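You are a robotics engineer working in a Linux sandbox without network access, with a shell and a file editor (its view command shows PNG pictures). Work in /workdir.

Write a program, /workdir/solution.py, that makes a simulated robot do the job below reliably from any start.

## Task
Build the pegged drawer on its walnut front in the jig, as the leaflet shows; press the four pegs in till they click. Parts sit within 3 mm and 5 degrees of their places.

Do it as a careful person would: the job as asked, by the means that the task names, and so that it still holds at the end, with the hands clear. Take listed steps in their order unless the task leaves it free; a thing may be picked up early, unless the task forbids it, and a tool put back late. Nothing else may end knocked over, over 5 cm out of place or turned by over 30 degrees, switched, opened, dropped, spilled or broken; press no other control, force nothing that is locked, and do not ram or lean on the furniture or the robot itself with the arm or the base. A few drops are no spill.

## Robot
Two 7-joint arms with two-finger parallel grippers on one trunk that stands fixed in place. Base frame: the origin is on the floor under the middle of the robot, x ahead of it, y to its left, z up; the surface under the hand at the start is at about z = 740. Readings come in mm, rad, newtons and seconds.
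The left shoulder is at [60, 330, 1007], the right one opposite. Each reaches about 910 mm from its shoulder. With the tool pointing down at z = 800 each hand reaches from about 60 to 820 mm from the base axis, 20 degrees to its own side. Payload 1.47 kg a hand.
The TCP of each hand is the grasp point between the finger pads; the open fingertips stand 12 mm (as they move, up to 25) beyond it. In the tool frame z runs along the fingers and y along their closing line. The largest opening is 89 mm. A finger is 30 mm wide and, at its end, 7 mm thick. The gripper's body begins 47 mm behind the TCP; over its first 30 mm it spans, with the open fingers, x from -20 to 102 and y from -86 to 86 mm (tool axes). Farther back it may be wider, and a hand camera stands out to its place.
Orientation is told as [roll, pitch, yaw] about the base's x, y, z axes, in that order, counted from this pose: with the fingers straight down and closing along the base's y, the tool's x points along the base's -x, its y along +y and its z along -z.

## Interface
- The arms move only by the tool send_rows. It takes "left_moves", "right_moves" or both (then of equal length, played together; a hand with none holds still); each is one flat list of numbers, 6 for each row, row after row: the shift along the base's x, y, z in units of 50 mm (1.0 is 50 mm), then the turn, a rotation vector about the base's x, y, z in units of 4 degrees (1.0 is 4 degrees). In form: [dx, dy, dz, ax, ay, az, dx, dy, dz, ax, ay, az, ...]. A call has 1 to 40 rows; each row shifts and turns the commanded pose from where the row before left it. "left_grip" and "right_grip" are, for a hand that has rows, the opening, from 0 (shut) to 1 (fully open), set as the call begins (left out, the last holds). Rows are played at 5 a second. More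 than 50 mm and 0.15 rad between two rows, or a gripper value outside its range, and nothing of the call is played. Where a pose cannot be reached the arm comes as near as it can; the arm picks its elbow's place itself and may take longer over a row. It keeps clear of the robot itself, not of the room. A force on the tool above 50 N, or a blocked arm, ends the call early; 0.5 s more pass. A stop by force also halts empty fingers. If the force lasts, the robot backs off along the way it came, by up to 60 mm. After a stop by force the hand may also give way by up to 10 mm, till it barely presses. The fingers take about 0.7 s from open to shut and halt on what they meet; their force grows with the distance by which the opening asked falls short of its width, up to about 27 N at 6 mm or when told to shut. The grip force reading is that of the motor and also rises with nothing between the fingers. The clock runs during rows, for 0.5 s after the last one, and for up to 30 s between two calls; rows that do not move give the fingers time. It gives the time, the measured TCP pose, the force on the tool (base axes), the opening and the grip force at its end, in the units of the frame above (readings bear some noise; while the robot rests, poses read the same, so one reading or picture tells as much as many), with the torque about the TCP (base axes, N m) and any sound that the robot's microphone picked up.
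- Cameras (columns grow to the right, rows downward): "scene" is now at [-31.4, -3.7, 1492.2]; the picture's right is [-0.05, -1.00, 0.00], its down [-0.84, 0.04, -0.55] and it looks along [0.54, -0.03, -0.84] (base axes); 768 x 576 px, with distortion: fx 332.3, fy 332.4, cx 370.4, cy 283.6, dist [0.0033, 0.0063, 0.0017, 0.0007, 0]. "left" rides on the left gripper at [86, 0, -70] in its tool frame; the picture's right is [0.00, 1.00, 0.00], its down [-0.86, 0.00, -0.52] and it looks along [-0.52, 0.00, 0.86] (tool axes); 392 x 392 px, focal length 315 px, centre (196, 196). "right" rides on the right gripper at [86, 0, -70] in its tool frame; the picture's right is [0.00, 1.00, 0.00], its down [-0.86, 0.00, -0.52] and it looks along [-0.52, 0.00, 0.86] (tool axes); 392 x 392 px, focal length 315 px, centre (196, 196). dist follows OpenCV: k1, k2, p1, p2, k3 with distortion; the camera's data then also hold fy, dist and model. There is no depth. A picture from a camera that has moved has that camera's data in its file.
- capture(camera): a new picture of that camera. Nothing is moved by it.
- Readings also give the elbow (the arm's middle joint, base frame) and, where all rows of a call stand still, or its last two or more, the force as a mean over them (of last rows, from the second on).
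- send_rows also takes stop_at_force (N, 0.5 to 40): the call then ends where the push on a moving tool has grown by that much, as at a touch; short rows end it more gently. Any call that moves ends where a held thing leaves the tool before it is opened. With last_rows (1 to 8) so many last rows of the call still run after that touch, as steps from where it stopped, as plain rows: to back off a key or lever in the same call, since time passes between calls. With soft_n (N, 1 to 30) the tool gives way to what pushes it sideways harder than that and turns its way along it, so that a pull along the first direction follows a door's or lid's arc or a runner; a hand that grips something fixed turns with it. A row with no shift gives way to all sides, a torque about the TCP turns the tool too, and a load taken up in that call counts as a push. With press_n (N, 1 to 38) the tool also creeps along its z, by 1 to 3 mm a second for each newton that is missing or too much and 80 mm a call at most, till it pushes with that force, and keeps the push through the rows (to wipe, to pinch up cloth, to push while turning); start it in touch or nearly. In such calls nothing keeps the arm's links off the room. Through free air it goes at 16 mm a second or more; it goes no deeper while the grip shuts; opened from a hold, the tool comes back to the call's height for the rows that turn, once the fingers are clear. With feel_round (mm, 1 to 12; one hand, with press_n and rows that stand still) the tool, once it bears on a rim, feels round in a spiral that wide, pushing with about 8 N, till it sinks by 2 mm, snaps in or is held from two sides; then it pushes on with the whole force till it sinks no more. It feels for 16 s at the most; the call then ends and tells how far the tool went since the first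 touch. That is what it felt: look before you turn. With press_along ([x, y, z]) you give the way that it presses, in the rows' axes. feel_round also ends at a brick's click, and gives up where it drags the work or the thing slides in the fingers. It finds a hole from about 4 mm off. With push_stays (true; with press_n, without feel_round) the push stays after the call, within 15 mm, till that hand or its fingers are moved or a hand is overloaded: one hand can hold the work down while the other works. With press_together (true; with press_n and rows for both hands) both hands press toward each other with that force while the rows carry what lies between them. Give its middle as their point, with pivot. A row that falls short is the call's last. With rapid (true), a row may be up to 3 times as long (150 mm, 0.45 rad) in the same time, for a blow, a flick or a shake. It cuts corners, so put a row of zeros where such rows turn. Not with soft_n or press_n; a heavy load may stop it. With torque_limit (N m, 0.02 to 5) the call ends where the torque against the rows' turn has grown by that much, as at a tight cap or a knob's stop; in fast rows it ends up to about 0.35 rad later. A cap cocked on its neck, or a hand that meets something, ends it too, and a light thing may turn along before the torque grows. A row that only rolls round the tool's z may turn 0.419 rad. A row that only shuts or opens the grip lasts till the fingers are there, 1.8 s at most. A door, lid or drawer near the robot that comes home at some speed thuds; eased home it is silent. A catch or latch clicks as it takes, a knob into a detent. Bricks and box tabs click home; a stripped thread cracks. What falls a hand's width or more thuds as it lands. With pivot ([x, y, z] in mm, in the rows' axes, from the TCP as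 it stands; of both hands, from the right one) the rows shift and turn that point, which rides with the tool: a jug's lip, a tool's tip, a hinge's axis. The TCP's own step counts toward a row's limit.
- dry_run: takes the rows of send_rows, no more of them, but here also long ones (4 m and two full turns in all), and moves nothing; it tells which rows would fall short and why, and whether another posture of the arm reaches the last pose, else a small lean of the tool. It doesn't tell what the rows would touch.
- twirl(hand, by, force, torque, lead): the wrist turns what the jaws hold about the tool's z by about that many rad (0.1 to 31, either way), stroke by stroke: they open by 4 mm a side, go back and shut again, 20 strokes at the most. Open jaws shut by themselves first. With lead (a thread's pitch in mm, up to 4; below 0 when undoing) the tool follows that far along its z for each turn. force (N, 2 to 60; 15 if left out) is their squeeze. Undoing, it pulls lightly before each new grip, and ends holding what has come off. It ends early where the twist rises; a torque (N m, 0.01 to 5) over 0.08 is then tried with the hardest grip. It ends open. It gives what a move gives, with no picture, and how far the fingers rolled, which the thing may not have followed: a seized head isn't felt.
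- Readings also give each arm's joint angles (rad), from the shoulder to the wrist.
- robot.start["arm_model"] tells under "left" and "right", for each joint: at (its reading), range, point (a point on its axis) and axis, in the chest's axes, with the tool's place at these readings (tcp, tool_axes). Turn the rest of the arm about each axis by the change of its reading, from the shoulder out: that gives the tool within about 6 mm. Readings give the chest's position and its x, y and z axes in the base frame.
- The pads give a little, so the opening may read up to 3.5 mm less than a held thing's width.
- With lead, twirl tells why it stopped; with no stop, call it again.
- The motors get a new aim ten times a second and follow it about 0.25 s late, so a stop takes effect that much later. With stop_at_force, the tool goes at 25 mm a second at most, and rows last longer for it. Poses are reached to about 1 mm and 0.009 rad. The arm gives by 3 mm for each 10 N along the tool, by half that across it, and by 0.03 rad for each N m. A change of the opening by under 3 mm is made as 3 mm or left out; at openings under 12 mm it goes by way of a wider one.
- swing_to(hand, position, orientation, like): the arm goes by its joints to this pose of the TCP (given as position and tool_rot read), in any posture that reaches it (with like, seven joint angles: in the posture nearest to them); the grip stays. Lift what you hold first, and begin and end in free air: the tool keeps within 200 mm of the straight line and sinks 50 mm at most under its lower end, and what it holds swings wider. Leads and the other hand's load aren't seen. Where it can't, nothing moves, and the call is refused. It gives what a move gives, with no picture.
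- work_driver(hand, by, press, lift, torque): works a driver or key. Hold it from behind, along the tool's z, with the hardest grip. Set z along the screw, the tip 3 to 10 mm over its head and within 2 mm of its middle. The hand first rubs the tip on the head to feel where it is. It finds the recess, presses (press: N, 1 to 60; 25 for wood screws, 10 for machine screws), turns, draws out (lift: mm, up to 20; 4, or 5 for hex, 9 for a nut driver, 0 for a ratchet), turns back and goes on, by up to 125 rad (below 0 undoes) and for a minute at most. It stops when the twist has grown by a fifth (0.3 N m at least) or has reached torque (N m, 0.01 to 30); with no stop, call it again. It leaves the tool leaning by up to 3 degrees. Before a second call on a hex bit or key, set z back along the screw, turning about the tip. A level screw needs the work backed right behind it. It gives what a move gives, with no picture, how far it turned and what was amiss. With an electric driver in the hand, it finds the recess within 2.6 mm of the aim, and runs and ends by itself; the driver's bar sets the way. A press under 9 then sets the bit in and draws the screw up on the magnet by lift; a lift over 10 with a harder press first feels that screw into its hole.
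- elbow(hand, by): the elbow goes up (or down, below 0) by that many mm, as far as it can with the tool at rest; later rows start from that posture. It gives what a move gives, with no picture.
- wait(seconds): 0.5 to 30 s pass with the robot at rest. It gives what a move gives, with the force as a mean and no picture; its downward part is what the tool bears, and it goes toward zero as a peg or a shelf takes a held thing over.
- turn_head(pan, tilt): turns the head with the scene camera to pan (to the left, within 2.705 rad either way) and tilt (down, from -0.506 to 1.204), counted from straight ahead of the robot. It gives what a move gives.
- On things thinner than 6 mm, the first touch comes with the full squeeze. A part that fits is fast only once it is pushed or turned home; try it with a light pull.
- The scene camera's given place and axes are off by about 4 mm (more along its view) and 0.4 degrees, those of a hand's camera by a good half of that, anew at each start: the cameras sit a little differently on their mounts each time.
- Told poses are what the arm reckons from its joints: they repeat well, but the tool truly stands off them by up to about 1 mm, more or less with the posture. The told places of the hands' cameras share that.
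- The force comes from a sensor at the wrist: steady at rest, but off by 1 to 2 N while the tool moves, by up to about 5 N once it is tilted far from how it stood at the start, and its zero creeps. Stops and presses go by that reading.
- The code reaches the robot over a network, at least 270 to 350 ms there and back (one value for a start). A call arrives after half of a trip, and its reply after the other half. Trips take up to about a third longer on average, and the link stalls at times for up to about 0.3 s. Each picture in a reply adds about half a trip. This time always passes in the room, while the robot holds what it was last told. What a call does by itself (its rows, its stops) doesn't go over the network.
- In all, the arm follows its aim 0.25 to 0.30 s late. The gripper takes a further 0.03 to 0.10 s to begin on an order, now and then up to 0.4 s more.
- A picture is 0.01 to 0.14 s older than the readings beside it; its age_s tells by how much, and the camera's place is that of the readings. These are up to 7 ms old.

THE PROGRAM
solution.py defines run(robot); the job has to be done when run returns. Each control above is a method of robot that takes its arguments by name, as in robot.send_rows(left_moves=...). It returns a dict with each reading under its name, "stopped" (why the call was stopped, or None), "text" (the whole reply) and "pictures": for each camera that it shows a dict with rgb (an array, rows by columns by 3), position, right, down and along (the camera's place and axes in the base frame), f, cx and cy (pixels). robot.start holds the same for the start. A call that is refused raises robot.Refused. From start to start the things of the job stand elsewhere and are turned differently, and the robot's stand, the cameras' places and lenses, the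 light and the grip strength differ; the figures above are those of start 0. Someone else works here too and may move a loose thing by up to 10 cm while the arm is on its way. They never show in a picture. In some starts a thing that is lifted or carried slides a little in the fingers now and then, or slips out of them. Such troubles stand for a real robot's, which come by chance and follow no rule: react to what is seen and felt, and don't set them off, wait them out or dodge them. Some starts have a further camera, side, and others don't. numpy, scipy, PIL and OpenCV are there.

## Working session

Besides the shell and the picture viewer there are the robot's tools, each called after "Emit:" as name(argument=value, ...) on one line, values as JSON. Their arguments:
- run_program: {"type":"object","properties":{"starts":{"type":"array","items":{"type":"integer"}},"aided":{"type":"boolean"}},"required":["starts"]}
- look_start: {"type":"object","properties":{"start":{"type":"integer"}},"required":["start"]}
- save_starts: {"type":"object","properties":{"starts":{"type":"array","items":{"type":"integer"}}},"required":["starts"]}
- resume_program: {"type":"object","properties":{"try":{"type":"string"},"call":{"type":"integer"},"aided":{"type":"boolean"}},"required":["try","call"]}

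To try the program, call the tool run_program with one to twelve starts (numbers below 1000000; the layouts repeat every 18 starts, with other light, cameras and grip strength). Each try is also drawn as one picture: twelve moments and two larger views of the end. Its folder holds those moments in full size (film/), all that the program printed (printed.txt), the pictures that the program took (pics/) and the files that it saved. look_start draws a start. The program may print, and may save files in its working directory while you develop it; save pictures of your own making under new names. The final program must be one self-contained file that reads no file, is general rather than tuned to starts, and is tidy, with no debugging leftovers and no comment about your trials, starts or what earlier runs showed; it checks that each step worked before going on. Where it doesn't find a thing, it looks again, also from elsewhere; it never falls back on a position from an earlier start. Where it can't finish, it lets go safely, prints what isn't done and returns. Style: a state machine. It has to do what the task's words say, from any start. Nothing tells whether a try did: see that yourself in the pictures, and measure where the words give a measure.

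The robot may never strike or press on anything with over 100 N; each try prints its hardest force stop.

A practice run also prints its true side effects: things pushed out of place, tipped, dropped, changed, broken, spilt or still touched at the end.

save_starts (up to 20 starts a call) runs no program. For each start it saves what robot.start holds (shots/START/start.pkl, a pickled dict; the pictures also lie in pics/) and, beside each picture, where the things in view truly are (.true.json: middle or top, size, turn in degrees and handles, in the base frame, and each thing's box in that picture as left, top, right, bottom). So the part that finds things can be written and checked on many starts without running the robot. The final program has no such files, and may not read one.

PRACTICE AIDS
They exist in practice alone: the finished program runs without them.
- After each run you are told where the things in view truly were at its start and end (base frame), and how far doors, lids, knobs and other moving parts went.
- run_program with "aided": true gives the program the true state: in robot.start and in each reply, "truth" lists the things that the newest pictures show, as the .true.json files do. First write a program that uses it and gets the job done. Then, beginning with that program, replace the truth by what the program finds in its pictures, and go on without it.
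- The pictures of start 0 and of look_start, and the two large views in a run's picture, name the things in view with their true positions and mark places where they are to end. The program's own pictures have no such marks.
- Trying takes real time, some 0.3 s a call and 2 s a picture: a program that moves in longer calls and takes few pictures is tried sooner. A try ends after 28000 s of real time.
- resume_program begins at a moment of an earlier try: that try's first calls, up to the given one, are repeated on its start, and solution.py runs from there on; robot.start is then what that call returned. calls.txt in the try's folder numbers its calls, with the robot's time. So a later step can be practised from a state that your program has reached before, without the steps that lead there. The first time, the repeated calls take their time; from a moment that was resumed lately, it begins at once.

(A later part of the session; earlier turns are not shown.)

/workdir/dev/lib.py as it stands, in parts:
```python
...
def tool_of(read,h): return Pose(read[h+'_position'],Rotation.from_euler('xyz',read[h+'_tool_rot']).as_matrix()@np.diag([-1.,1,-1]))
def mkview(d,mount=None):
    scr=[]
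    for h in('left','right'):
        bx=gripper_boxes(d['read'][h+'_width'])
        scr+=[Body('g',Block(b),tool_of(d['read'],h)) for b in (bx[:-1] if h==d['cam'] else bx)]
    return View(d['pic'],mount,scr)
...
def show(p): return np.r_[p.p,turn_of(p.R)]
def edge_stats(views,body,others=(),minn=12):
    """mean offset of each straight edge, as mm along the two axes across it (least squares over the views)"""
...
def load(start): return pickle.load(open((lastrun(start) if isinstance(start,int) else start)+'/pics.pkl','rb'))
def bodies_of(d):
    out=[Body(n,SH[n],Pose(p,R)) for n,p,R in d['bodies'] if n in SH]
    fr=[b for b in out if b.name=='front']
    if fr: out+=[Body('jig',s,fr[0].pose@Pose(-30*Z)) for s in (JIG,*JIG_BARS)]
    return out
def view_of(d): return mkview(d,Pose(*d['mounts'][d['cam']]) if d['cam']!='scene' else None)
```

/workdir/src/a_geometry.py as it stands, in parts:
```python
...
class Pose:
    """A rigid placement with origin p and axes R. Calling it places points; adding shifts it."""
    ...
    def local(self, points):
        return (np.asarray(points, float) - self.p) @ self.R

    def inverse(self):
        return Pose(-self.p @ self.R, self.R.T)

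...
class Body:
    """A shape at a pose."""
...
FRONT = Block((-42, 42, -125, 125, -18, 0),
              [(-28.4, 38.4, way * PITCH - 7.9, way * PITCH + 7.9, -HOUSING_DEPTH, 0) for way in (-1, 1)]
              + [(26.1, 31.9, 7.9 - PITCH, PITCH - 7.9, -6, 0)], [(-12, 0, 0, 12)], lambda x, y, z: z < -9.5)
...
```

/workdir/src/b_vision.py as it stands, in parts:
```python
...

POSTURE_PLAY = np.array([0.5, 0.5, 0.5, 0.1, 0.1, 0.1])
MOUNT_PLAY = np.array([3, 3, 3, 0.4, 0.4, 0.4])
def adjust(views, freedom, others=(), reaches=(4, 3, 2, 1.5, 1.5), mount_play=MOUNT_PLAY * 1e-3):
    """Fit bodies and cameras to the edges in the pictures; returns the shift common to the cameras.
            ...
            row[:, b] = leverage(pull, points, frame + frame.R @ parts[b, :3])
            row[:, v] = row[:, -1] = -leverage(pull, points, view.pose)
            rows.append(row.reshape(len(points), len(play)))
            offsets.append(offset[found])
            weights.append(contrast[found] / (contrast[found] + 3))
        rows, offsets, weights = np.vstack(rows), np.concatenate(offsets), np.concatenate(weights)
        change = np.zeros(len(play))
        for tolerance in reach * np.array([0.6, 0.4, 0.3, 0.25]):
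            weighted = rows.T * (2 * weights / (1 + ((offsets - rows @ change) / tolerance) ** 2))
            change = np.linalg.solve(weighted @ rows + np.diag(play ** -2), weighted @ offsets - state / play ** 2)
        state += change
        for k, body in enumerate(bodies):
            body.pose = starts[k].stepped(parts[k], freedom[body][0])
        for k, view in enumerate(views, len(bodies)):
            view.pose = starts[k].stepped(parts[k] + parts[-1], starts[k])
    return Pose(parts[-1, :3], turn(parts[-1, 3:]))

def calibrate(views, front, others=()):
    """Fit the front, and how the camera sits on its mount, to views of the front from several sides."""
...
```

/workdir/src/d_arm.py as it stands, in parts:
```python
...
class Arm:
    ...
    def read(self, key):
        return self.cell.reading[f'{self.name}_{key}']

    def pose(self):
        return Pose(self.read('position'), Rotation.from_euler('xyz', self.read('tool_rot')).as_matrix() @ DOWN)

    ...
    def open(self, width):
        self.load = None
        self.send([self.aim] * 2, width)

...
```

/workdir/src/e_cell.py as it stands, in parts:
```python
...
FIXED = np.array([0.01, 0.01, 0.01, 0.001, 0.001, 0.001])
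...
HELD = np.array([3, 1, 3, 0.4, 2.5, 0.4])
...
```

View /workdir/tmp/m.png

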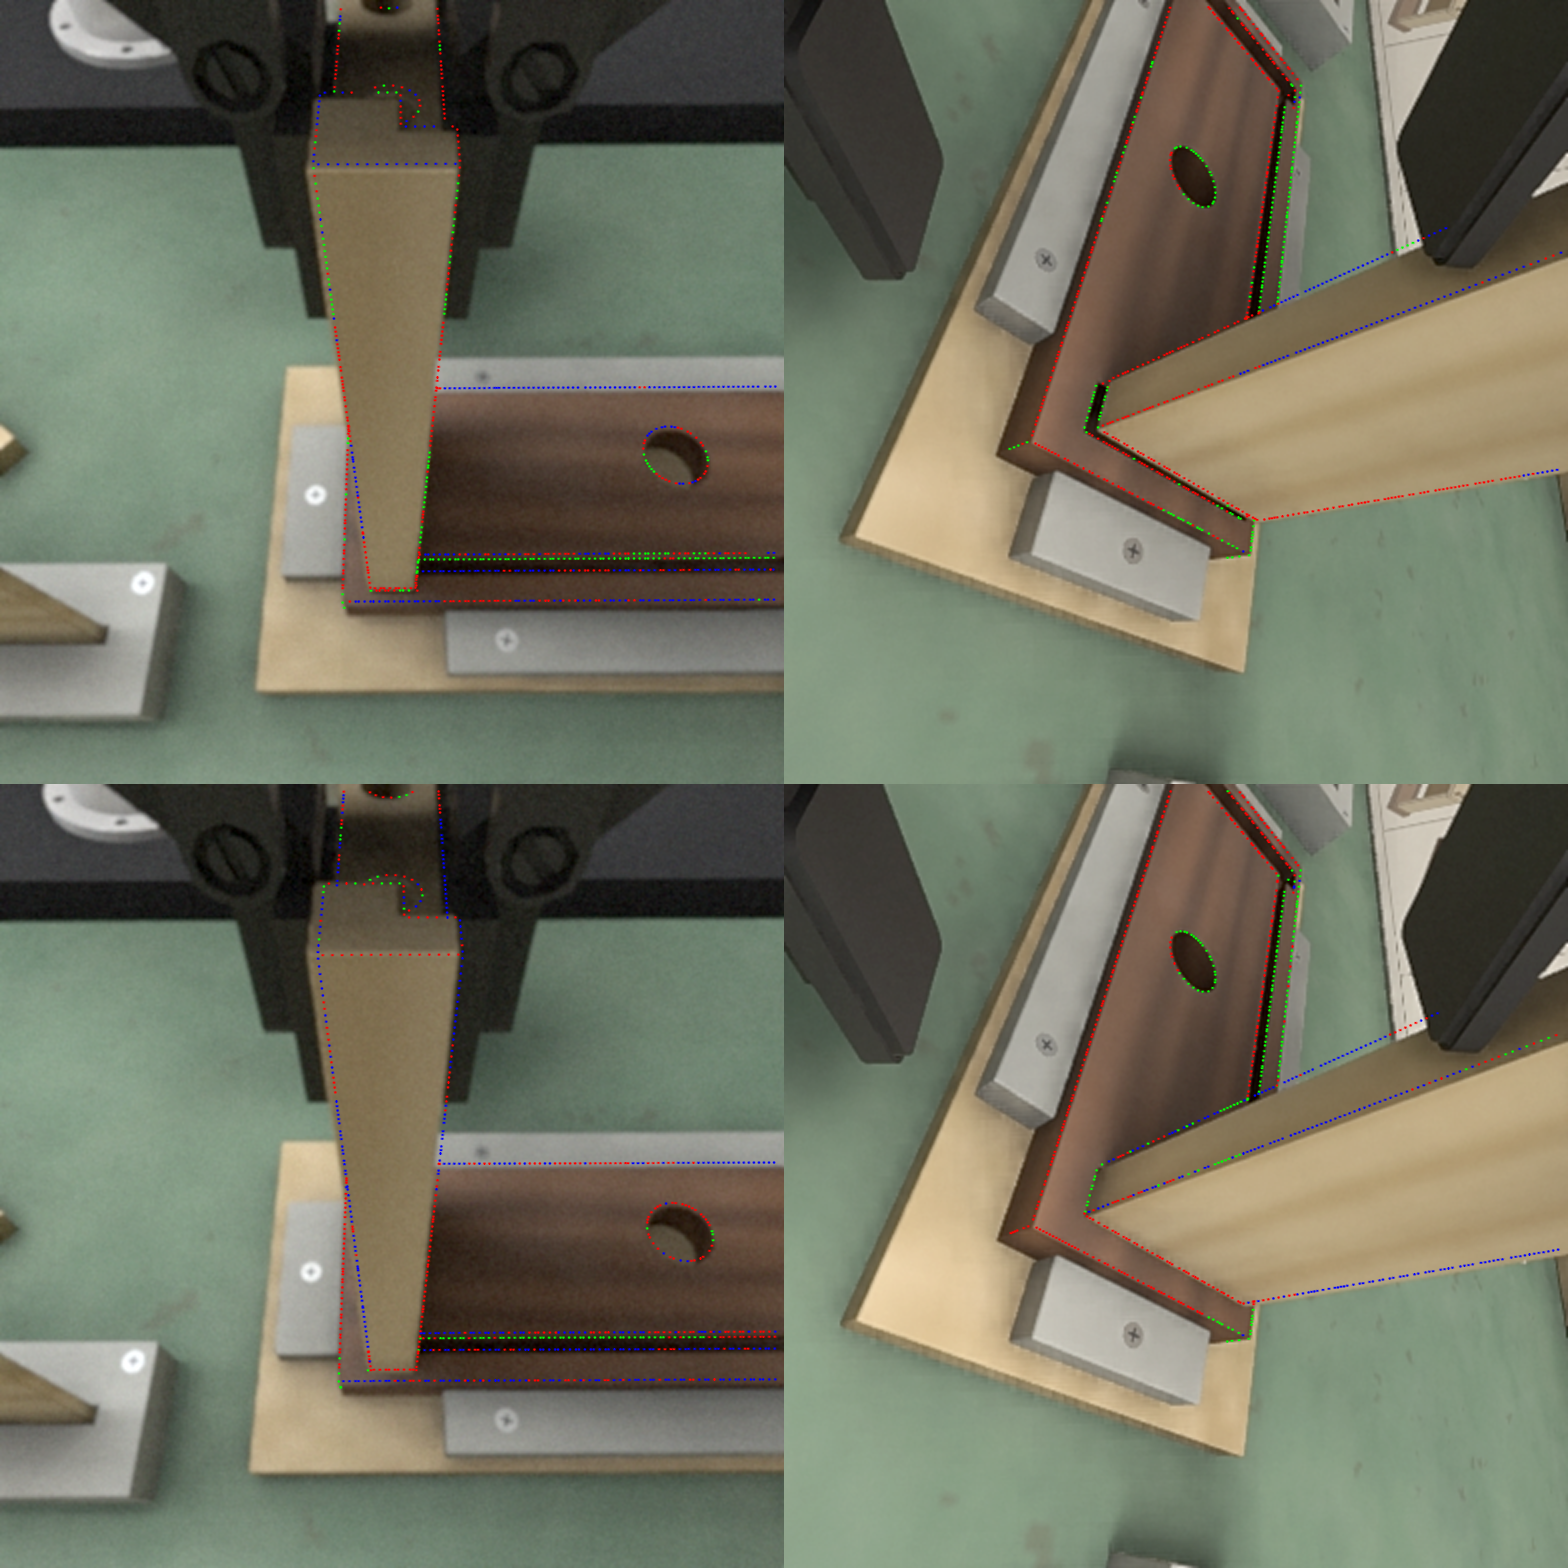

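```bash
cd /workdir; cat > tmp/a.py <<'E'
exec(open('/workdir/dev/lib.py').read())
P=load(10)
for i in range(12,40,2):
    ds=P[i:i+2]; vs=[view_of(d) for d in ds]; B=bodies_of(ds[0]); by={b.name:b for b in B}
    part,front=by['right side'],by['front']; tool=tool_of(ds[0]['read'],'left'); told=[v.pose for v in vs]
    for k in range(3):
        adjust(vs,{part:(tool@Pose(15*Z),HELD),front:(front.pose,FIXED)},B,(3,2,1.5,1.5))
        if k in(0,2): print(i,k,'own',show(told[0].inverse()@vs[0].pose),'watch',show(told[1].inverse()@vs[1].pose),'part in cam',(vs[0].pose.inverse()@part.pose).p,'in tool',(tool.inverse()@part.pose).p, 'age',ds[0]['pic'].get('age_s'))
E
python3 tmp/a.py | sed 's/  */ /g'
```

```text
12 0 own [-0.19 0.11 -0.23 -0.21 -0.07 -0.08] watch [ 0.21 1.13 0. 0.2 -0. -0.13] part in cam [ 0.21 -38.37 227.63] in tool [ -0.47 -0.52 146.64] age 0.048
12 2 own [-0.28 -0.25 -0.26 -0.31 -0.08 -0.04] watch [ 0.17 1.38 -0.19 0.27 -0. -0.14] part in cam [ 0.14 -38.51 227.67] in tool [ -0.39 -0.67 146.76] age 0.048
14 0 own [-0.09 0.26 0.56 -0.25 -0.06 -0.03] watch [ 0.19 0.97 -0.03 0.19 -0.01 -0.14] part in cam [ 0.35 -38.55 227.2 ] in tool [ -0.56 -0.27 146.89] age 0.045
14 2 own [-0.22 -0.46 0.92 -0.43 -0.06 0. ] watch [ 0.24 1.21 -0.2 0.26 -0.04 -0.18] part in cam [ 0.11 -39.27 227.08] in tool [ -0.1 -0.63 147.59] age 0.045
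16 0 own [-0.1 0.29 0.56 -0.23 -0.11 -0.03] watch [ 0.36 1.12 0.21 0.19 -0.04 -0.12] part in cam [ 0.28 -38.88 227.02] in tool [ 0.01 0.01 146.33] age 0.03
16 2 own [-0.56 0.3 0.7 -0.24 -0.02 0.04] watch [ 0.31 1.29 0.11 0.24 -0.02 -0.09] part in cam [ 0.06 -39.07 226.53] in tool [ 0.3 -0.29 146.1 ] age 0.03
18 0 own [-0.39 0.59 0.88 -0.22 -0.02 0. ] watch [ 0.38 1.22 -0.05 0.17 0.03 -0.03] part in cam [ 0.38 -38.2 226.51] in tool [ -0.51 0.15 146.54] age 0.033
18 2 own [-0.66 0.21 0.78 -0.35 -0.02 0.08] watch [ 0.54 1.54 -0.19 0.27 -0.02 -0.07] part in cam [ 0.11 -39. 226.37] in tool [ 0.14 -0.36 146.73] age 0.033
20 0 own [ 0.3 0.22 1.22 -0.24 -0.05 0.01] watch [ 0.36 0.74 -0.21 0.18 -0.06 -0.07] part in cam [ 0.75 -39.03 226.26] in tool [ 0.2 0.59 146.62] age 0.026
20 2 own [ 0.25 -0.21 1.66 -0.34 -0.09 0.06] watch [ 0.38 0.91 -0.34 0.23 -0.06 -0.06] part in cam [ 0.71 -39.41 226.09] in tool [ 0.37 0.4 147.13] age 0.026
22 0 own [-0.25 0.48 0.74 -0.22 -0.05 0.01] watch [ 0.56 0.73 -0.1 0.21 -0.05 -0.09] part in cam [ 0.55 -39.04 225.61] in tool [ 0.5 0.1 145.88] age 0.025
22 2 own [-0.39 0.03 1. -0.32 -0.02 0.05] watch [ 0.79 1.06 -0.17 0.29 -0.12 -0.12] part in cam [ 0.5 -39.39 226.06] in tool [ 0.42 0.06 146.74] age 0.025
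24 0 own [ 0.19 0.16 0.97 -0.23 -0.01 -0.03] watch [ 0.52 0.8 -0.26 0.22 -0.02 -0.06] part in cam [ 0.8 -38.54 226.38] in tool [ -0.2 0.54 146.4 ] age 0.047
24 2 own [-0.03 -0.17 0.49 -0.37 -0.06 0.04] watch [ 0.78 1.07 -0.25 0.29 -0.1 -0.11] part in cam [ 0.5 -39.48 226.42] in tool [ 0.59 -0.14 146.47] age 0.047
26 0 own [ 0.16 -0.06 1.06 -0.28 -0.11 0.05] watch [ 0.49 1.06 -0.01 0.23 -0.05 -0.11] part in cam [ 0.72 -39.28 226.7 ] in tool [ -0.14 0.66 147.2 ] age 0.023
26 2 own [ 0.12 -0.71 1.3 -0.45 -0.13 0.12] watch [ 0.56 1.33 -0.17 0.31 -0.07 -0.11] part in cam [ 0.65 -39.55 226.63] in tool [ -0.08 0.53 147.57] age 0.023
28 0 own [-0.01 0.3 0.95 -0.23 -0.04 -0.05] watch [ 0.39 0.95 0.14 0.18 -0.02 -0.1 ] part in cam [ 0.64 -39.02 226.4 ] in tool [ 0.46 0.29 146.55] age 0.046
28 2 own [-0.13 -0.16 1.11 -0.36 -0.04 -0. ] watch [ 0.58 1.23 0.08 0.26 -0.08 -0.13] part in cam [ 0.49 -39.49 226.41] in tool [ 0.68 0.07 146.98] age 0.046
30 0 own [-0.11 0.32 0.95 -0.22 -0.03 -0.05] watch [ 0.25 0.74 0.06 0.16 -0.02 -0.12] part in cam [ 0.39 -39.2 226.14] in tool [ 0.64 0.17 146.42] age 0.019
30 2 own [-0.15 -0.28 1.13 -0.37 -0.04 -0.03] watch [ 0.44 0.99 -0.02 0.23 -0.08 -0.16] part in cam [ 0.24 -39.68 226.14] in tool [ 0.91 -0.05 146.92] age 0.019
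32 0 own [-0.14 0.37 0.87 -0.17 0.03 -0.04] watch [ 0.16 0.72 -0.11 0.18 0. -0.07] part in cam [ 0.56 -38.21 226.33] in tool [ -0.47 0.65 146.15] age 0.043
32 2 own [-0.46 0.11 0.54 -0.27 0. -0.02] watch [ 0.32 1.02 -0.14 0.26 -0.05 -0.11] part in cam [ 0.26 -38.97 226.05] in tool [ 0.36 -0.05 146.02] age 0.043
34 0 own [ 0.08 0.04 1. -0.21 -0.04 -0.09] watch [ 0.08 0.4 0.01 0.13 0.01 -0.18] part in cam [ 0.69 -39.16 226.07] in tool [ 0.45 0.56 146.54] age 0.029
34 2 own [ 0.04 -0.69 1.25 -0.38 -0.05 -0.1 ] watch [ 0.17 0.49 -0.11 0.17 -0.01 -0.21] part in cam [ 0.52 -39.76 226.04] in tool [ 0.85 0.3 147.18] age 0.029
36 0 own [-0.19 0.38 0.24 -0.17 -0.06 -0.05] watch [ 0.2 0.34 0.13 0.11 0. -0.16] part in cam [ 0.58 -38.91 225.3 ] in tool [ 0.9 0.3 145.02] age 0.025
36 2 own [-0.04 -0.42 1.16 -0.31 -0.06 -0.04] watch [ 0.31 0.52 0.05 0.15 -0.05 -0.23] part in cam [ 0.68 -39.34 226.04] in tool [ 0.56 0.57 146.87] age 0.025
38 0 own [-0.44 -0.01 1. -0.13 0. -0.13] watch [-0.38 0.16 0.07 0.07 0.05 -0.19] part in cam [ 0.68 -38.63 226.14] in tool [ 0.5 0.46 146.48] age 0.037
38 2 own [-0.54 -0.62 1.07 -0.27 0.01 -0.16] watch [-0.4 0.22 -0.03 0.1 0.05 -0.22] part in cam [ 0.5 -39.22 226.3 ] in tool [ 0.88 0.2 147.08] age 0.037
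```

```bash
cd /workdir; cat dev/x_settle.py | head -50; ls runs; sed -n '48,64p' runs/016_start10/calls.txt | cut -c1-140
```

```text
class Cell:
    def __init__(self, robot):
        self.robot, self.reading = robot, robot.start
        self.things = [Body('table', Block((-1000, 2000, -1500, 1500, 600, TABLE)), Pose())]
        self.arms = []
        self.arms += [Arm(self, 'left'), Arm(self, 'right')]
    def bodies(self): return self.things
def run(robot):
    c = Cell(robot); a = c.arms[1]
    c.arms[0].swing_home()
    a.home = tool_at((480, -50, 1060), -90); a.swing_home()
    g0 = tool_at((480, -50, 950), -90); a.line(g0)
    rng = np.random.default_rng(0)
    rad = level(heading(g0.p - a.chain.shoulder)); tan = np.cross(Z, rad)
    def err(g):
        s, r = a.pose().way_to(g); return np.r_[s @ rad, s @ tan, s[2], r]
    def test(name, f):
        E = []
        for i in range(6):
            g = g0 + rng.normal(0, 0.5, 3); f(g); e = err(g)
            a.send([g] * 5); E.append(np.r_[e, err(g)])
        E = np.array(E); note(name, '\n  mean', E.mean(0), '\n  std ', E.std(0))
    test('direct', lambda g: a.send([g]))
    test('drop5', lambda g: a.send([g + 5 * Z] * 3 + [g]))
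    test('diag4', lambda g: a.send([g.turned((1, 1, 2)) + 4 * Z + 4 * tan] * 3 + [g]))
    test('diag10', lambda g: a.send([g.turned((2, 2, 4)) + 10 * Z + 10 * tan] * 3 + [g]))
    def slow(g):
        u = g.turned((1, 1, 2)) + 4 * Z + 4 * tan; a.send([u] * 2 + [u.blend(g, k / 10) for k in range(1, 11)])
    test('slow4', slow)
    def spiral(g): a.send([g + r * level(k * 90) for k, r in enumerate(np.linspace(2, 0, 12))])
    test('spiral', spiral)
    for d, nm in ((tan, 'tan'), (rad, 'rad'), (Z, 'z')):
        out = []
        for k in list(range(16)) + list(range(16, -1, -1)):
            a.send([g0 + 0.2 * k * d]); out.append((a.pose().p - g0.p) @ d)
        note(nm, np.round(out, 1).tolist())
    out = []
    for k in list(range(12)) + list(range(12, -1, -1)):
        a.send([g0.turned(0.1 * k * Z)]); out.append(g0.way_to(a.pose())[1][2])
    note('yaw', np.round(out, 2).tolist())
    out = []
    for k in range(14):
        a.send([g0 + (-1.5 * k) * Z]); out.append(err(g0 + (-1.5 * k) * Z))
    note('descent\n', np.array(out).T)
002_start1
004_start3
005_start3
006_start3
007_start3
008_start3
009_start3
010_start0
010_start14
010_start4
011_start0
011_start14
011_start4
012_start0
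012_start1
012_start10
012_start11
012_start2
012_start3
012_start4
012_start5
012_start6
012_start7
012_start8
012_start9
013_start0
014_start10
015_start10
016_start10
48 124.0 s dry_run
49 125.5 s send_rows
50 129.7 s swing_to
51 130.0 s dry_run
52 131.8 s send_rows
53 132.2 s capture
54 133.4 s send_rows
55 137.1 s send_rows
56 138.9 s send_rows
57 141.9 s send_rows
58 142.8 s dry_run
59 149.1 s send_rows
60 149.4 s capture
61 149.9 s capture
62 153.1 s send_rows
63 153.4 s capture
64 153.9 s capture
```

```bash
cd /workdir; cat > tmp/a.py <<'E'
exec(open('/workdir/dev/lib.py').read())
P=load(10); T0=None
for d in P[12:40:2]:
    v=mkview(d); tool=tool_of(d['read'],'left'); T=tool.inverse()@v.pose
    T0=T0 or T
    print(show(T0.inverse()@T), d['read']['left_position'], d['read']['left_tool_rot'], np.array(d['pic']['position']), d['pic']['along'])
print({k:v for k,v in d['pic'].items() if k!='rgb'})
E
python3 tmp/a.py | sed 's/  */ /g'
```

```text
[0. 0. 0. 0. 0. 0.] [433.7, -158.9, 947.6] [0.004, 0.007, 3.131] [ 519.4 -160.4 1018.8] [-0.51 0. -0.86]
[-0.1 -0.01 -0.09 0.04 0. 0. ] [434.6, -158.6, 922.0] [0.004, 0.005, 3.131] [ 520.5 -160. 993.1] [-0.51 0. -0.86]
[ 0.36 0.43 -0.64 0.1 0.03 0.01] [434.5, -157.6, 915.0] [0.002, 0.005, 3.131] [ 520.3 -159.6 986.8] [-0.51 0. -0.86]
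[ 0.35 -0.29 -0.02 0.07 0.01 0.04] [434.5, -158.7, 917.6] [0.012, -0.002, 3.131] [ 521.1 -160. 987.9] [-0.52 -0. -0.86]
[ 0.03 -0.02 -0.45 0.02 -0.02 0. ] [434.6, -156.5, 915.9] [0.002, 0.005, 3.14] [ 520.7 -157.4 987.3] [-0.51 0. -0.86]
[ 0.1 -0.01 -0.09 0.03 0.02 0.03] [434.0, -158.1, 917.3] [0.003, -0.002, 3.14] [ 520.4 -159. 987.8] [-0.52 -0. -0.86]
[-0.47 -0.08 -0.32 -0.01 0.06 0.03] [433.5, -158.3, 917.0] [0.002, 0.002, 3.14] [ 519.8 -158.7 988. ] [-0.51 -0. -0.86]
[ 0.02 -0.07 -0.16 -0.08 0.09 -0. ] [433.8, -157.1, 917.2] [-0.007, -0.001, 3.131] [ 520.2 -159.4 987.8] [-0.52 0.01 -0.86]
[-0.23 -0.33 -0.53 0. 0.06 0.07] [434.5, -158.7, 916.4] [-0.003, -0.002, 3.14] [ 521.4 -159.7 987.1] [-0.52 0. -0.86]
[-0.08 0.07 -0.41 0.08 0.07 0.04] [435.2, -158.3, 915.9] [-0.004, -0.002, 3.139] [ 521.7 -159.6 986.7] [-0.52 0. -0.86]
[ 0.36 0.11 -0.17 0.03 -0.02 0.07] [433.0, -157.4, 916.9] [0.007, -0.007, 3.142] [ 519.7 -158.1 987.1] [-0.52 -0. -0.85]
[-0.2 0.34 -0.21 0.05 0.08 0.09] [434.9, -157.1, 916.4] [-0.004, 0.003, 3.133] [ 520.7 -158.8 987.6] [-0.51 0.01 -0.86]
[ 0.04 0.02 -0.22 -0.02 0.07 0.09] [433.2, -158.7, 917.2] [0.005, 0.0, 3.133] [ 519.5 -160. 988. ] [-0.52 0. -0.86]
[ 0.35 0.08 -0.31 0.03 0.02 0.09] [434.2, -157.5, 915.9] [-0.003, 0.0, -3.14] [ 520.5 -158.8 986.8] [-0.52 0. -0.86]
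{'position': array([ 520.5, -158.8, 986.8]), 'right': array([-0., -1., -0.]), 'down': array([-0.86, -0. , 0.52]), 'along': array([-0.52, 0. , -0.86]), 'f': 315.4, 'cx': 196.0, 'cy': 196.0, 'age_s': 0.037}
```

```bash
cd /workdir; cat > tmp/a.py <<'E'
exec(open('/workdir/dev/lib.py').read())
P=load(10); T0=None; out=[]
POSTURE_PLAY=np.array([5,5,0.001,1e-4,1e-4,1e-4])
for d in P[16:40:2]:
    v=view_of(d); tool=tool_of(d['read'],'left'); T0=T0 or tool.inverse()@v.pose
    B=bodies_of(d); fr=[b for b in B if b.name=='front'][0]; r=[]
    for told in (v.pose, tool@T0):
        v.pose=told
        adjust([v],{fr:(fr.pose,FIXED)},B,(3,2,1.5,1.5)); r+=list(told.local(v.pose.p)[:2])
    out.append(r)
out=np.array(out); print(out.T, out.std(0))
E
python3 tmp/a.py | sed 's/  */ /g'
```

```text
[[-0.61 -0.45 -0.22 -0.45 -0.24 -0.32 -0.22 -0.47 -0.46 -0.33 -0.48 -0.75]
 [ 1.36 1.67 1.4 1.5 1.38 1.25 1.53 1.49 1.37 1.21 1.18 0.95]
 [-0.61 -0.61 -0.78 -0.85 -0.98 -0.61 -0.77 -0.73 -0.73 -0.62 -0.63 -0.75]
 [ 1.36 1.15 1.34 1.44 1.4 1.64 1.11 1.25 1.35 1.35 1.31 0.85]] [0.15 0.18 0.11 0.19]
```

```bash
cd /workdir; cat > solution.py <<'E'
import numpy as np
from scipy.spatial.transform import Rotation as Ro
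np.set_printoptions(precision=2,suppress=True,linewidth=200)
def run(robot):
    S={'r':robot.start}
    def pose():
        r=S['r']; R=Ro.from_euler('xyz',r['left_tool_rot'])
        return np.r_[r['left_position'],np.degrees((R*R0.inv()).as_rotvec())]
    R0=Ro.from_euler('xyz',robot.start['left_tool_rot'])
    S['aim']=pose()
    def go(ps,**k):
        rows=[]
        for p in ps:
            d=p-S['aim']; d[:3]=np.round(d[:3],1); d[3:]=np.degrees(np.round(np.radians(d[3:]),3))
            S['aim']=S['aim']+d; rows+=list(d[:3]/50)+list(d[3:]/4)
        S['r']=robot.send_rows(left_moves=[float(x) for x in rows],**k)
        if S['r']['stopped']: print('stop',S['r']['stopped'][:60])
    z=np.array([0,0,1.,0,0,0]); g0=pose()+15*z; go([g0]*2)
    rng=np.random.default_rng(0)
    def test(name,f):
        E=[]
        for i in range(8):
            g=g0+np.r_[rng.normal(0,.6,2),0,rng.normal(0,.2,3)]; f(g); e=pose()-g
            E.append(np.r_[e,e[0]-146*np.radians(e[4]),e[1]+146*np.radians(e[3])])
        E=np.array(E); print(name,'mean',E.mean(0),'std',E.std(0))
    test('A',lambda g:go([g+6*z]*3+[g+4*z,g+2*z,g]))
    test('B',lambda g:go([g+6*z]*3+[g]))
    test('C',lambda g:go([g+15*z]*3+[g+10*z,g+5*z,g]))
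    test('C2',lambda g:go([g+30*z]*3+[g+20*z,g+10*z,g+4*z,g]))
    rot=np.array([0,0,0,1.5,1.5,1.5])
    test('D',lambda g:go([g+6*z+rot]*3+[g+3*z+rot/2,g]))
    y=np.array([4,4,0,0,0,0.])
    test('D2',lambda g:go([g+6*z+y]*3+[g+3*z+y/2,g]))
    test('D3',lambda g:go([g+6*z+y+rot]*3+[g+3*z+y/2+rot/2,g]))
    def E(g): go([g+6*z]*2); go([g+3*z,g],stop_at_force=10)
    test('E',E)
    def F(g): go([g+6*z]*2); go([g+3*z,g],soft_n=20)
    test('F',F)
    test('G',lambda g:go([g+3*z]*2+[g]))
    test('H',lambda g:go([g+6*z]*2+[g-2*z,g-2*z,g+1.2*z,g]))
E
```

```text
(no output)
```

Emit:
resume_program(try="016_start10", call=62)

```text
start 10: the program ran to its end; ended at 330 s after 105 calls; force stops 0; side effects: dr right is still touched; picture: runs/017_start10/film.png
truly, at the start (base frame, mm): left maple side middle [465.0, 265.0, 832.0], turned -90.0 degrees; right maple side middle [465.0, 195.0, 831.0], turned -90.0 degrees; housed maple back middle [349.0, -430.0, 748.0], turned -127.0 degrees; sliding plywood bottom middle [478.0, -360.0, 835.0], turned -90.0 degrees; button peg middle [330.0, 284.0, 763.0], turned -90.0 degrees; button peg middle [330.0, 248.0, 763.0], turned -90.0 degrees; button peg middle [330.0, 212.0, 763.0], turned -90.0 degrees; button peg middle [330.0, 176.0, 763.0], turned -90.0 degrees; leaflet middle [694.0, 199.0, 873.0], turned -81.0 degrees; grooved drawer front middle [430.0, -50.0, 761.0], turned -90.0 degrees
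truly, at the end (base frame, mm): left maple side middle [465.0, 265.0, 832.0], turned -90.0 degrees; right maple side middle [440.0, -159.0, 866.0], turned -90.0 degrees; housed maple back middle [349.0, -430.0, 748.0], turned -127.0 degrees; sliding plywood bottom middle [478.0, -360.0, 835.0], turned -90.0 degrees; button peg middle [330.0, 284.0, 763.0], turned -90.0 degrees; button peg middle [330.0, 248.0, 763.0], turned -90.0 degrees; button peg middle [330.0, 212.0, 763.0], turned -90.0 degrees; button peg middle [330.0, 176.0, 763.0], turned -90.0 degrees; grooved drawer front middle [430.0, -50.0, 761.0], turned -90.0 degrees
A mean [-0.03 -0.34  0.07 -0.31  0.08  0.16 -0.23 -1.14] std [0.23 0.31 0.33 0.13 0.1  0.18 0.19 0.31]
B mean [-0.3  -0.25 -0.11 -0.27  0.02  0.12 -0.37 -0.95] std [0.32 0.26 0.27 0.14 0.09 0.19 0.37 0.3 ]
C mean [-0.15  0.04 -0.35 -0.33  0.16  0.19 -0.57 -0.79] std [0.26 0.17 0.3  0.11 0.13 0.12 0.47 0.35]
C2 mean [ 0.02  0.11 -0.39 -0.24  0.27  0.23 -0.66 -0.49] std [0.21 0.23 0.24 0.13 0.09 0.14 0.23 0.42]
D mean [-0.1   0.17 -0.21 -0.09  0.31  0.15 -0.91 -0.05] std [0.17 0.2  0.41 0.12 0.07 0.17 0.18 0.32]
D2 mean [ 0.15  0.11 -0.11 -0.07  0.29  0.25 -0.59 -0.08] std [0.28 0.39 0.25 0.06 0.16 0.15 0.5  0.45]
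D3 mean [ 0.09  0.17  0.05 -0.08  0.3   0.3  -0.69 -0.04] std [0.22 0.24 0.28 0.17 0.17 0.17 0.36 0.44]
E mean [ 0.15 -0.03 -0.15  0.    0.46  0.44 -1.02 -0.02] std [0.3  0.26 0.18 0.17 0.11 0.12 0.42 0.41]
F mean [-0.27  0.08 -0.18 -0.02  0.36  0.34 -1.18  0.04] std [0.37 0.3  0.18 0.15 0.16 0.16 0.51 0.49]
G mean [-0.37  0.08  0.07 -0.14  0.4   0.27 -1.4  -0.27] std [0.23 0.31 0.26 0.11 0.11 0.15 0.31 0.38]
H mean [-0.14  0.34 -0.33  0.01  0.4   0.49 -1.16  0.37] std [0.21 0.25 0.1  0.15 0.1  0.09 0.32 0.51]
```

```bash
cd /workdir; sed -i 's/weighted = rows.T \* (2 \* weights/weighted = rows.T * (EDGE_WEIGHT * weights/; s/^POSTURE_PLAY = /EDGE_WEIGHT = 0.4\nPOSTURE_PLAY = /' src/b_vision.py; cat > tmp/a.py <<'E'
exec(open('/workdir/dev/lib.py').read())
P=load('/workdir/runs/016_start10'); Q=load('/workdir/runs/015_start10')
for EDGE_WEIGHT in (2,0.4,0.1):
  for R in (P,Q):
    for a in (1,5):
        vs=[mkview(d) for d in R[a:a+4]]; fr=Body('front',FRONT,Pose((430,-50,770)))
        m=calibrate(vs,fr,[]); print(EDGE_WEIGHT,a,show(fr.pose),show(m))
EDGE_WEIGHT=2
allv=[]
for R in (P,Q):
    for a in (1,5):
        vs=[mkview(d) for d in R[a:a+4]]; fr=Body('front',FRONT,Pose((430,-50,770)))
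        m=calibrate(vs,fr,[])
        for v in vs: v.pose=fr.pose.inverse()@v.pose; v.screens=[Body('g',b.shape,fr.pose.inverse()@b.pose) for b in v.screens]
        allv+=vs
edge_stats(allv,Body('front',FRONT,Pose()))
E
python3 tmp/a.py | sed 's/  */ /g'
```

```text
2 1 [430.46 -50.73 770.09 0.01 -0.01 -0.56] [-0.58 -1.67 3.93 -0.2 -0.05 0.1 ]
2 5 [429.49 -50.78 771.86 0.01 0.02 -0.32] [ 0.91 -0.22 2.49 -0.2 0.02 0.4 ]
2 1 [430.38 -50.59 770.35 -0. -0.04 -0.5 ] [-0.28 -1.95 3.87 -0.28 -0.03 -0.03]
2 5 [429.44 -50.92 770.34 -0.02 -0.01 0.02] [ 0.17 -2.24 3.75 -0.45 0.23 0.14]
0.4 1 [430.47 -50.69 769.92 0. -0.01 -0.52] [-0.63 -1.64 4.05 -0.18 -0.04 0.06]
0.4 5 [429.41 -50.74 771.54 -0. 0.01 -0.31] [ 0.78 -0.29 2.76 -0.2 0.05 0.4 ]
0.4 1 [430.47 -50.63 770.33 -0. -0.01 -0.49] [-0.2 -1.75 3.85 -0.23 -0.05 -0.04]
0.4 5 [429.44 -50.94 770.33 -0.02 -0. 0.02] [ 0.22 -1.92 3.73 -0.38 0.22 0.13]
0.1 1 [430.46 -50.68 769.91 0. -0. -0.54] [-0.7 -1.31 4.05 -0.11 -0.02 0.08]
0.1 5 [429.4 -50.74 771.53 -0. -0. -0.26] [ 0.6 -0.07 2.78 -0.15 0.1 0.36]
0.1 1 [430.5 -50.66 770.31 -0. -0. -0.48] [-0.14 -1.35 3.85 -0.14 -0.06 -0.05]
0.1 5 [429.42 -50.97 770.29 -0.01 -0. 0.03] [ 0.31 -1.28 3.71 -0.25 0.2 0.12]
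('x', -125.0, 0.0) 544 [ 0.03 -0.05] rms 0.07
('x', -115.4, -9.0) 444 [-0. 0.33] rms 0.22
('x', -115.4, 0.0) 451 [-0.04 -0.17] rms 0.12
('x', -99.6, -9.0) 78 [0.07 0.01] rms 0.08
('x', -99.6, 0.0) 402 [0.03 0.08] rms 0.22
('x', 99.6, -9.0) 45 [-0.08 0.01] rms 0.08
('x', 99.6, -6.0) 14 [-0.08 0.14] rms 0.72
('x', 99.6, 0.0) 404 [-0.03 0.01] rms 0.16
('x', 115.4, -9.0) 453 [0.06 0.41] rms 0.19
('x', 115.4, 0.0) 461 [-0.06 -0.12] rms 0.12
('x', 125.0, 0.0) 542 [ 0.04 -0.05] rms 0.11
('y', -42.0, 0.0) 2115 [-0. 0.06] rms 0.09
('y', -28.4, -9.0) 99 [0.3 0.72] rms 0.32
('y', -28.4, 0.0) 165 [-0.13 -0.13] rms 0.10
('y', 0.0, 0.0) 16 [ 0.04 -0.2 ] rms 0.39
('y', 26.1, -6.0) 335 [ 0.2 -0.11] rms 0.19
('y', 26.1, 0.0) 1430 [-0.45 -0.47] rms 0.30
('y', 31.9, -6.0) 982 [ 0.22 -0.29] rms 0.13
('y', 31.9, 0.0) 864 [-0.12 -0.12] rms 0.10
('y', 38.4, -9.0) 37 [0.01 0.06] rms 0.18
('y', 38.4, 0.0) 123 [-0.63 0.1 ] rms 0.12
('y', 42.0, 0.0) 2051 [0.09 0.11] rms 0.14
('z', -42.0, -125.0) 12 [0.3 0.21] rms 0.10
('z', -42.0, 125.0) 14 [ 0.15 -0.24] rms 0.08
('z', -28.4, -115.4) 22 [ 0.15 -0.19] rms 1.24
('z', -28.4, 115.4) 23 [ 0.06 -0.42] rms 0.79
('z', 38.4, -115.4) 19 [-0.66 0.6 ] rms 0.36
('z', 38.4, 115.4) 19 [-0.51 -0.23] rms 0.26
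('z', 42.0, -125.0) 15 [-0.45 0.06] rms 0.09
('z', 42.0, 125.0) 16 [-0.14 -0.3 ] rms 0.11
```

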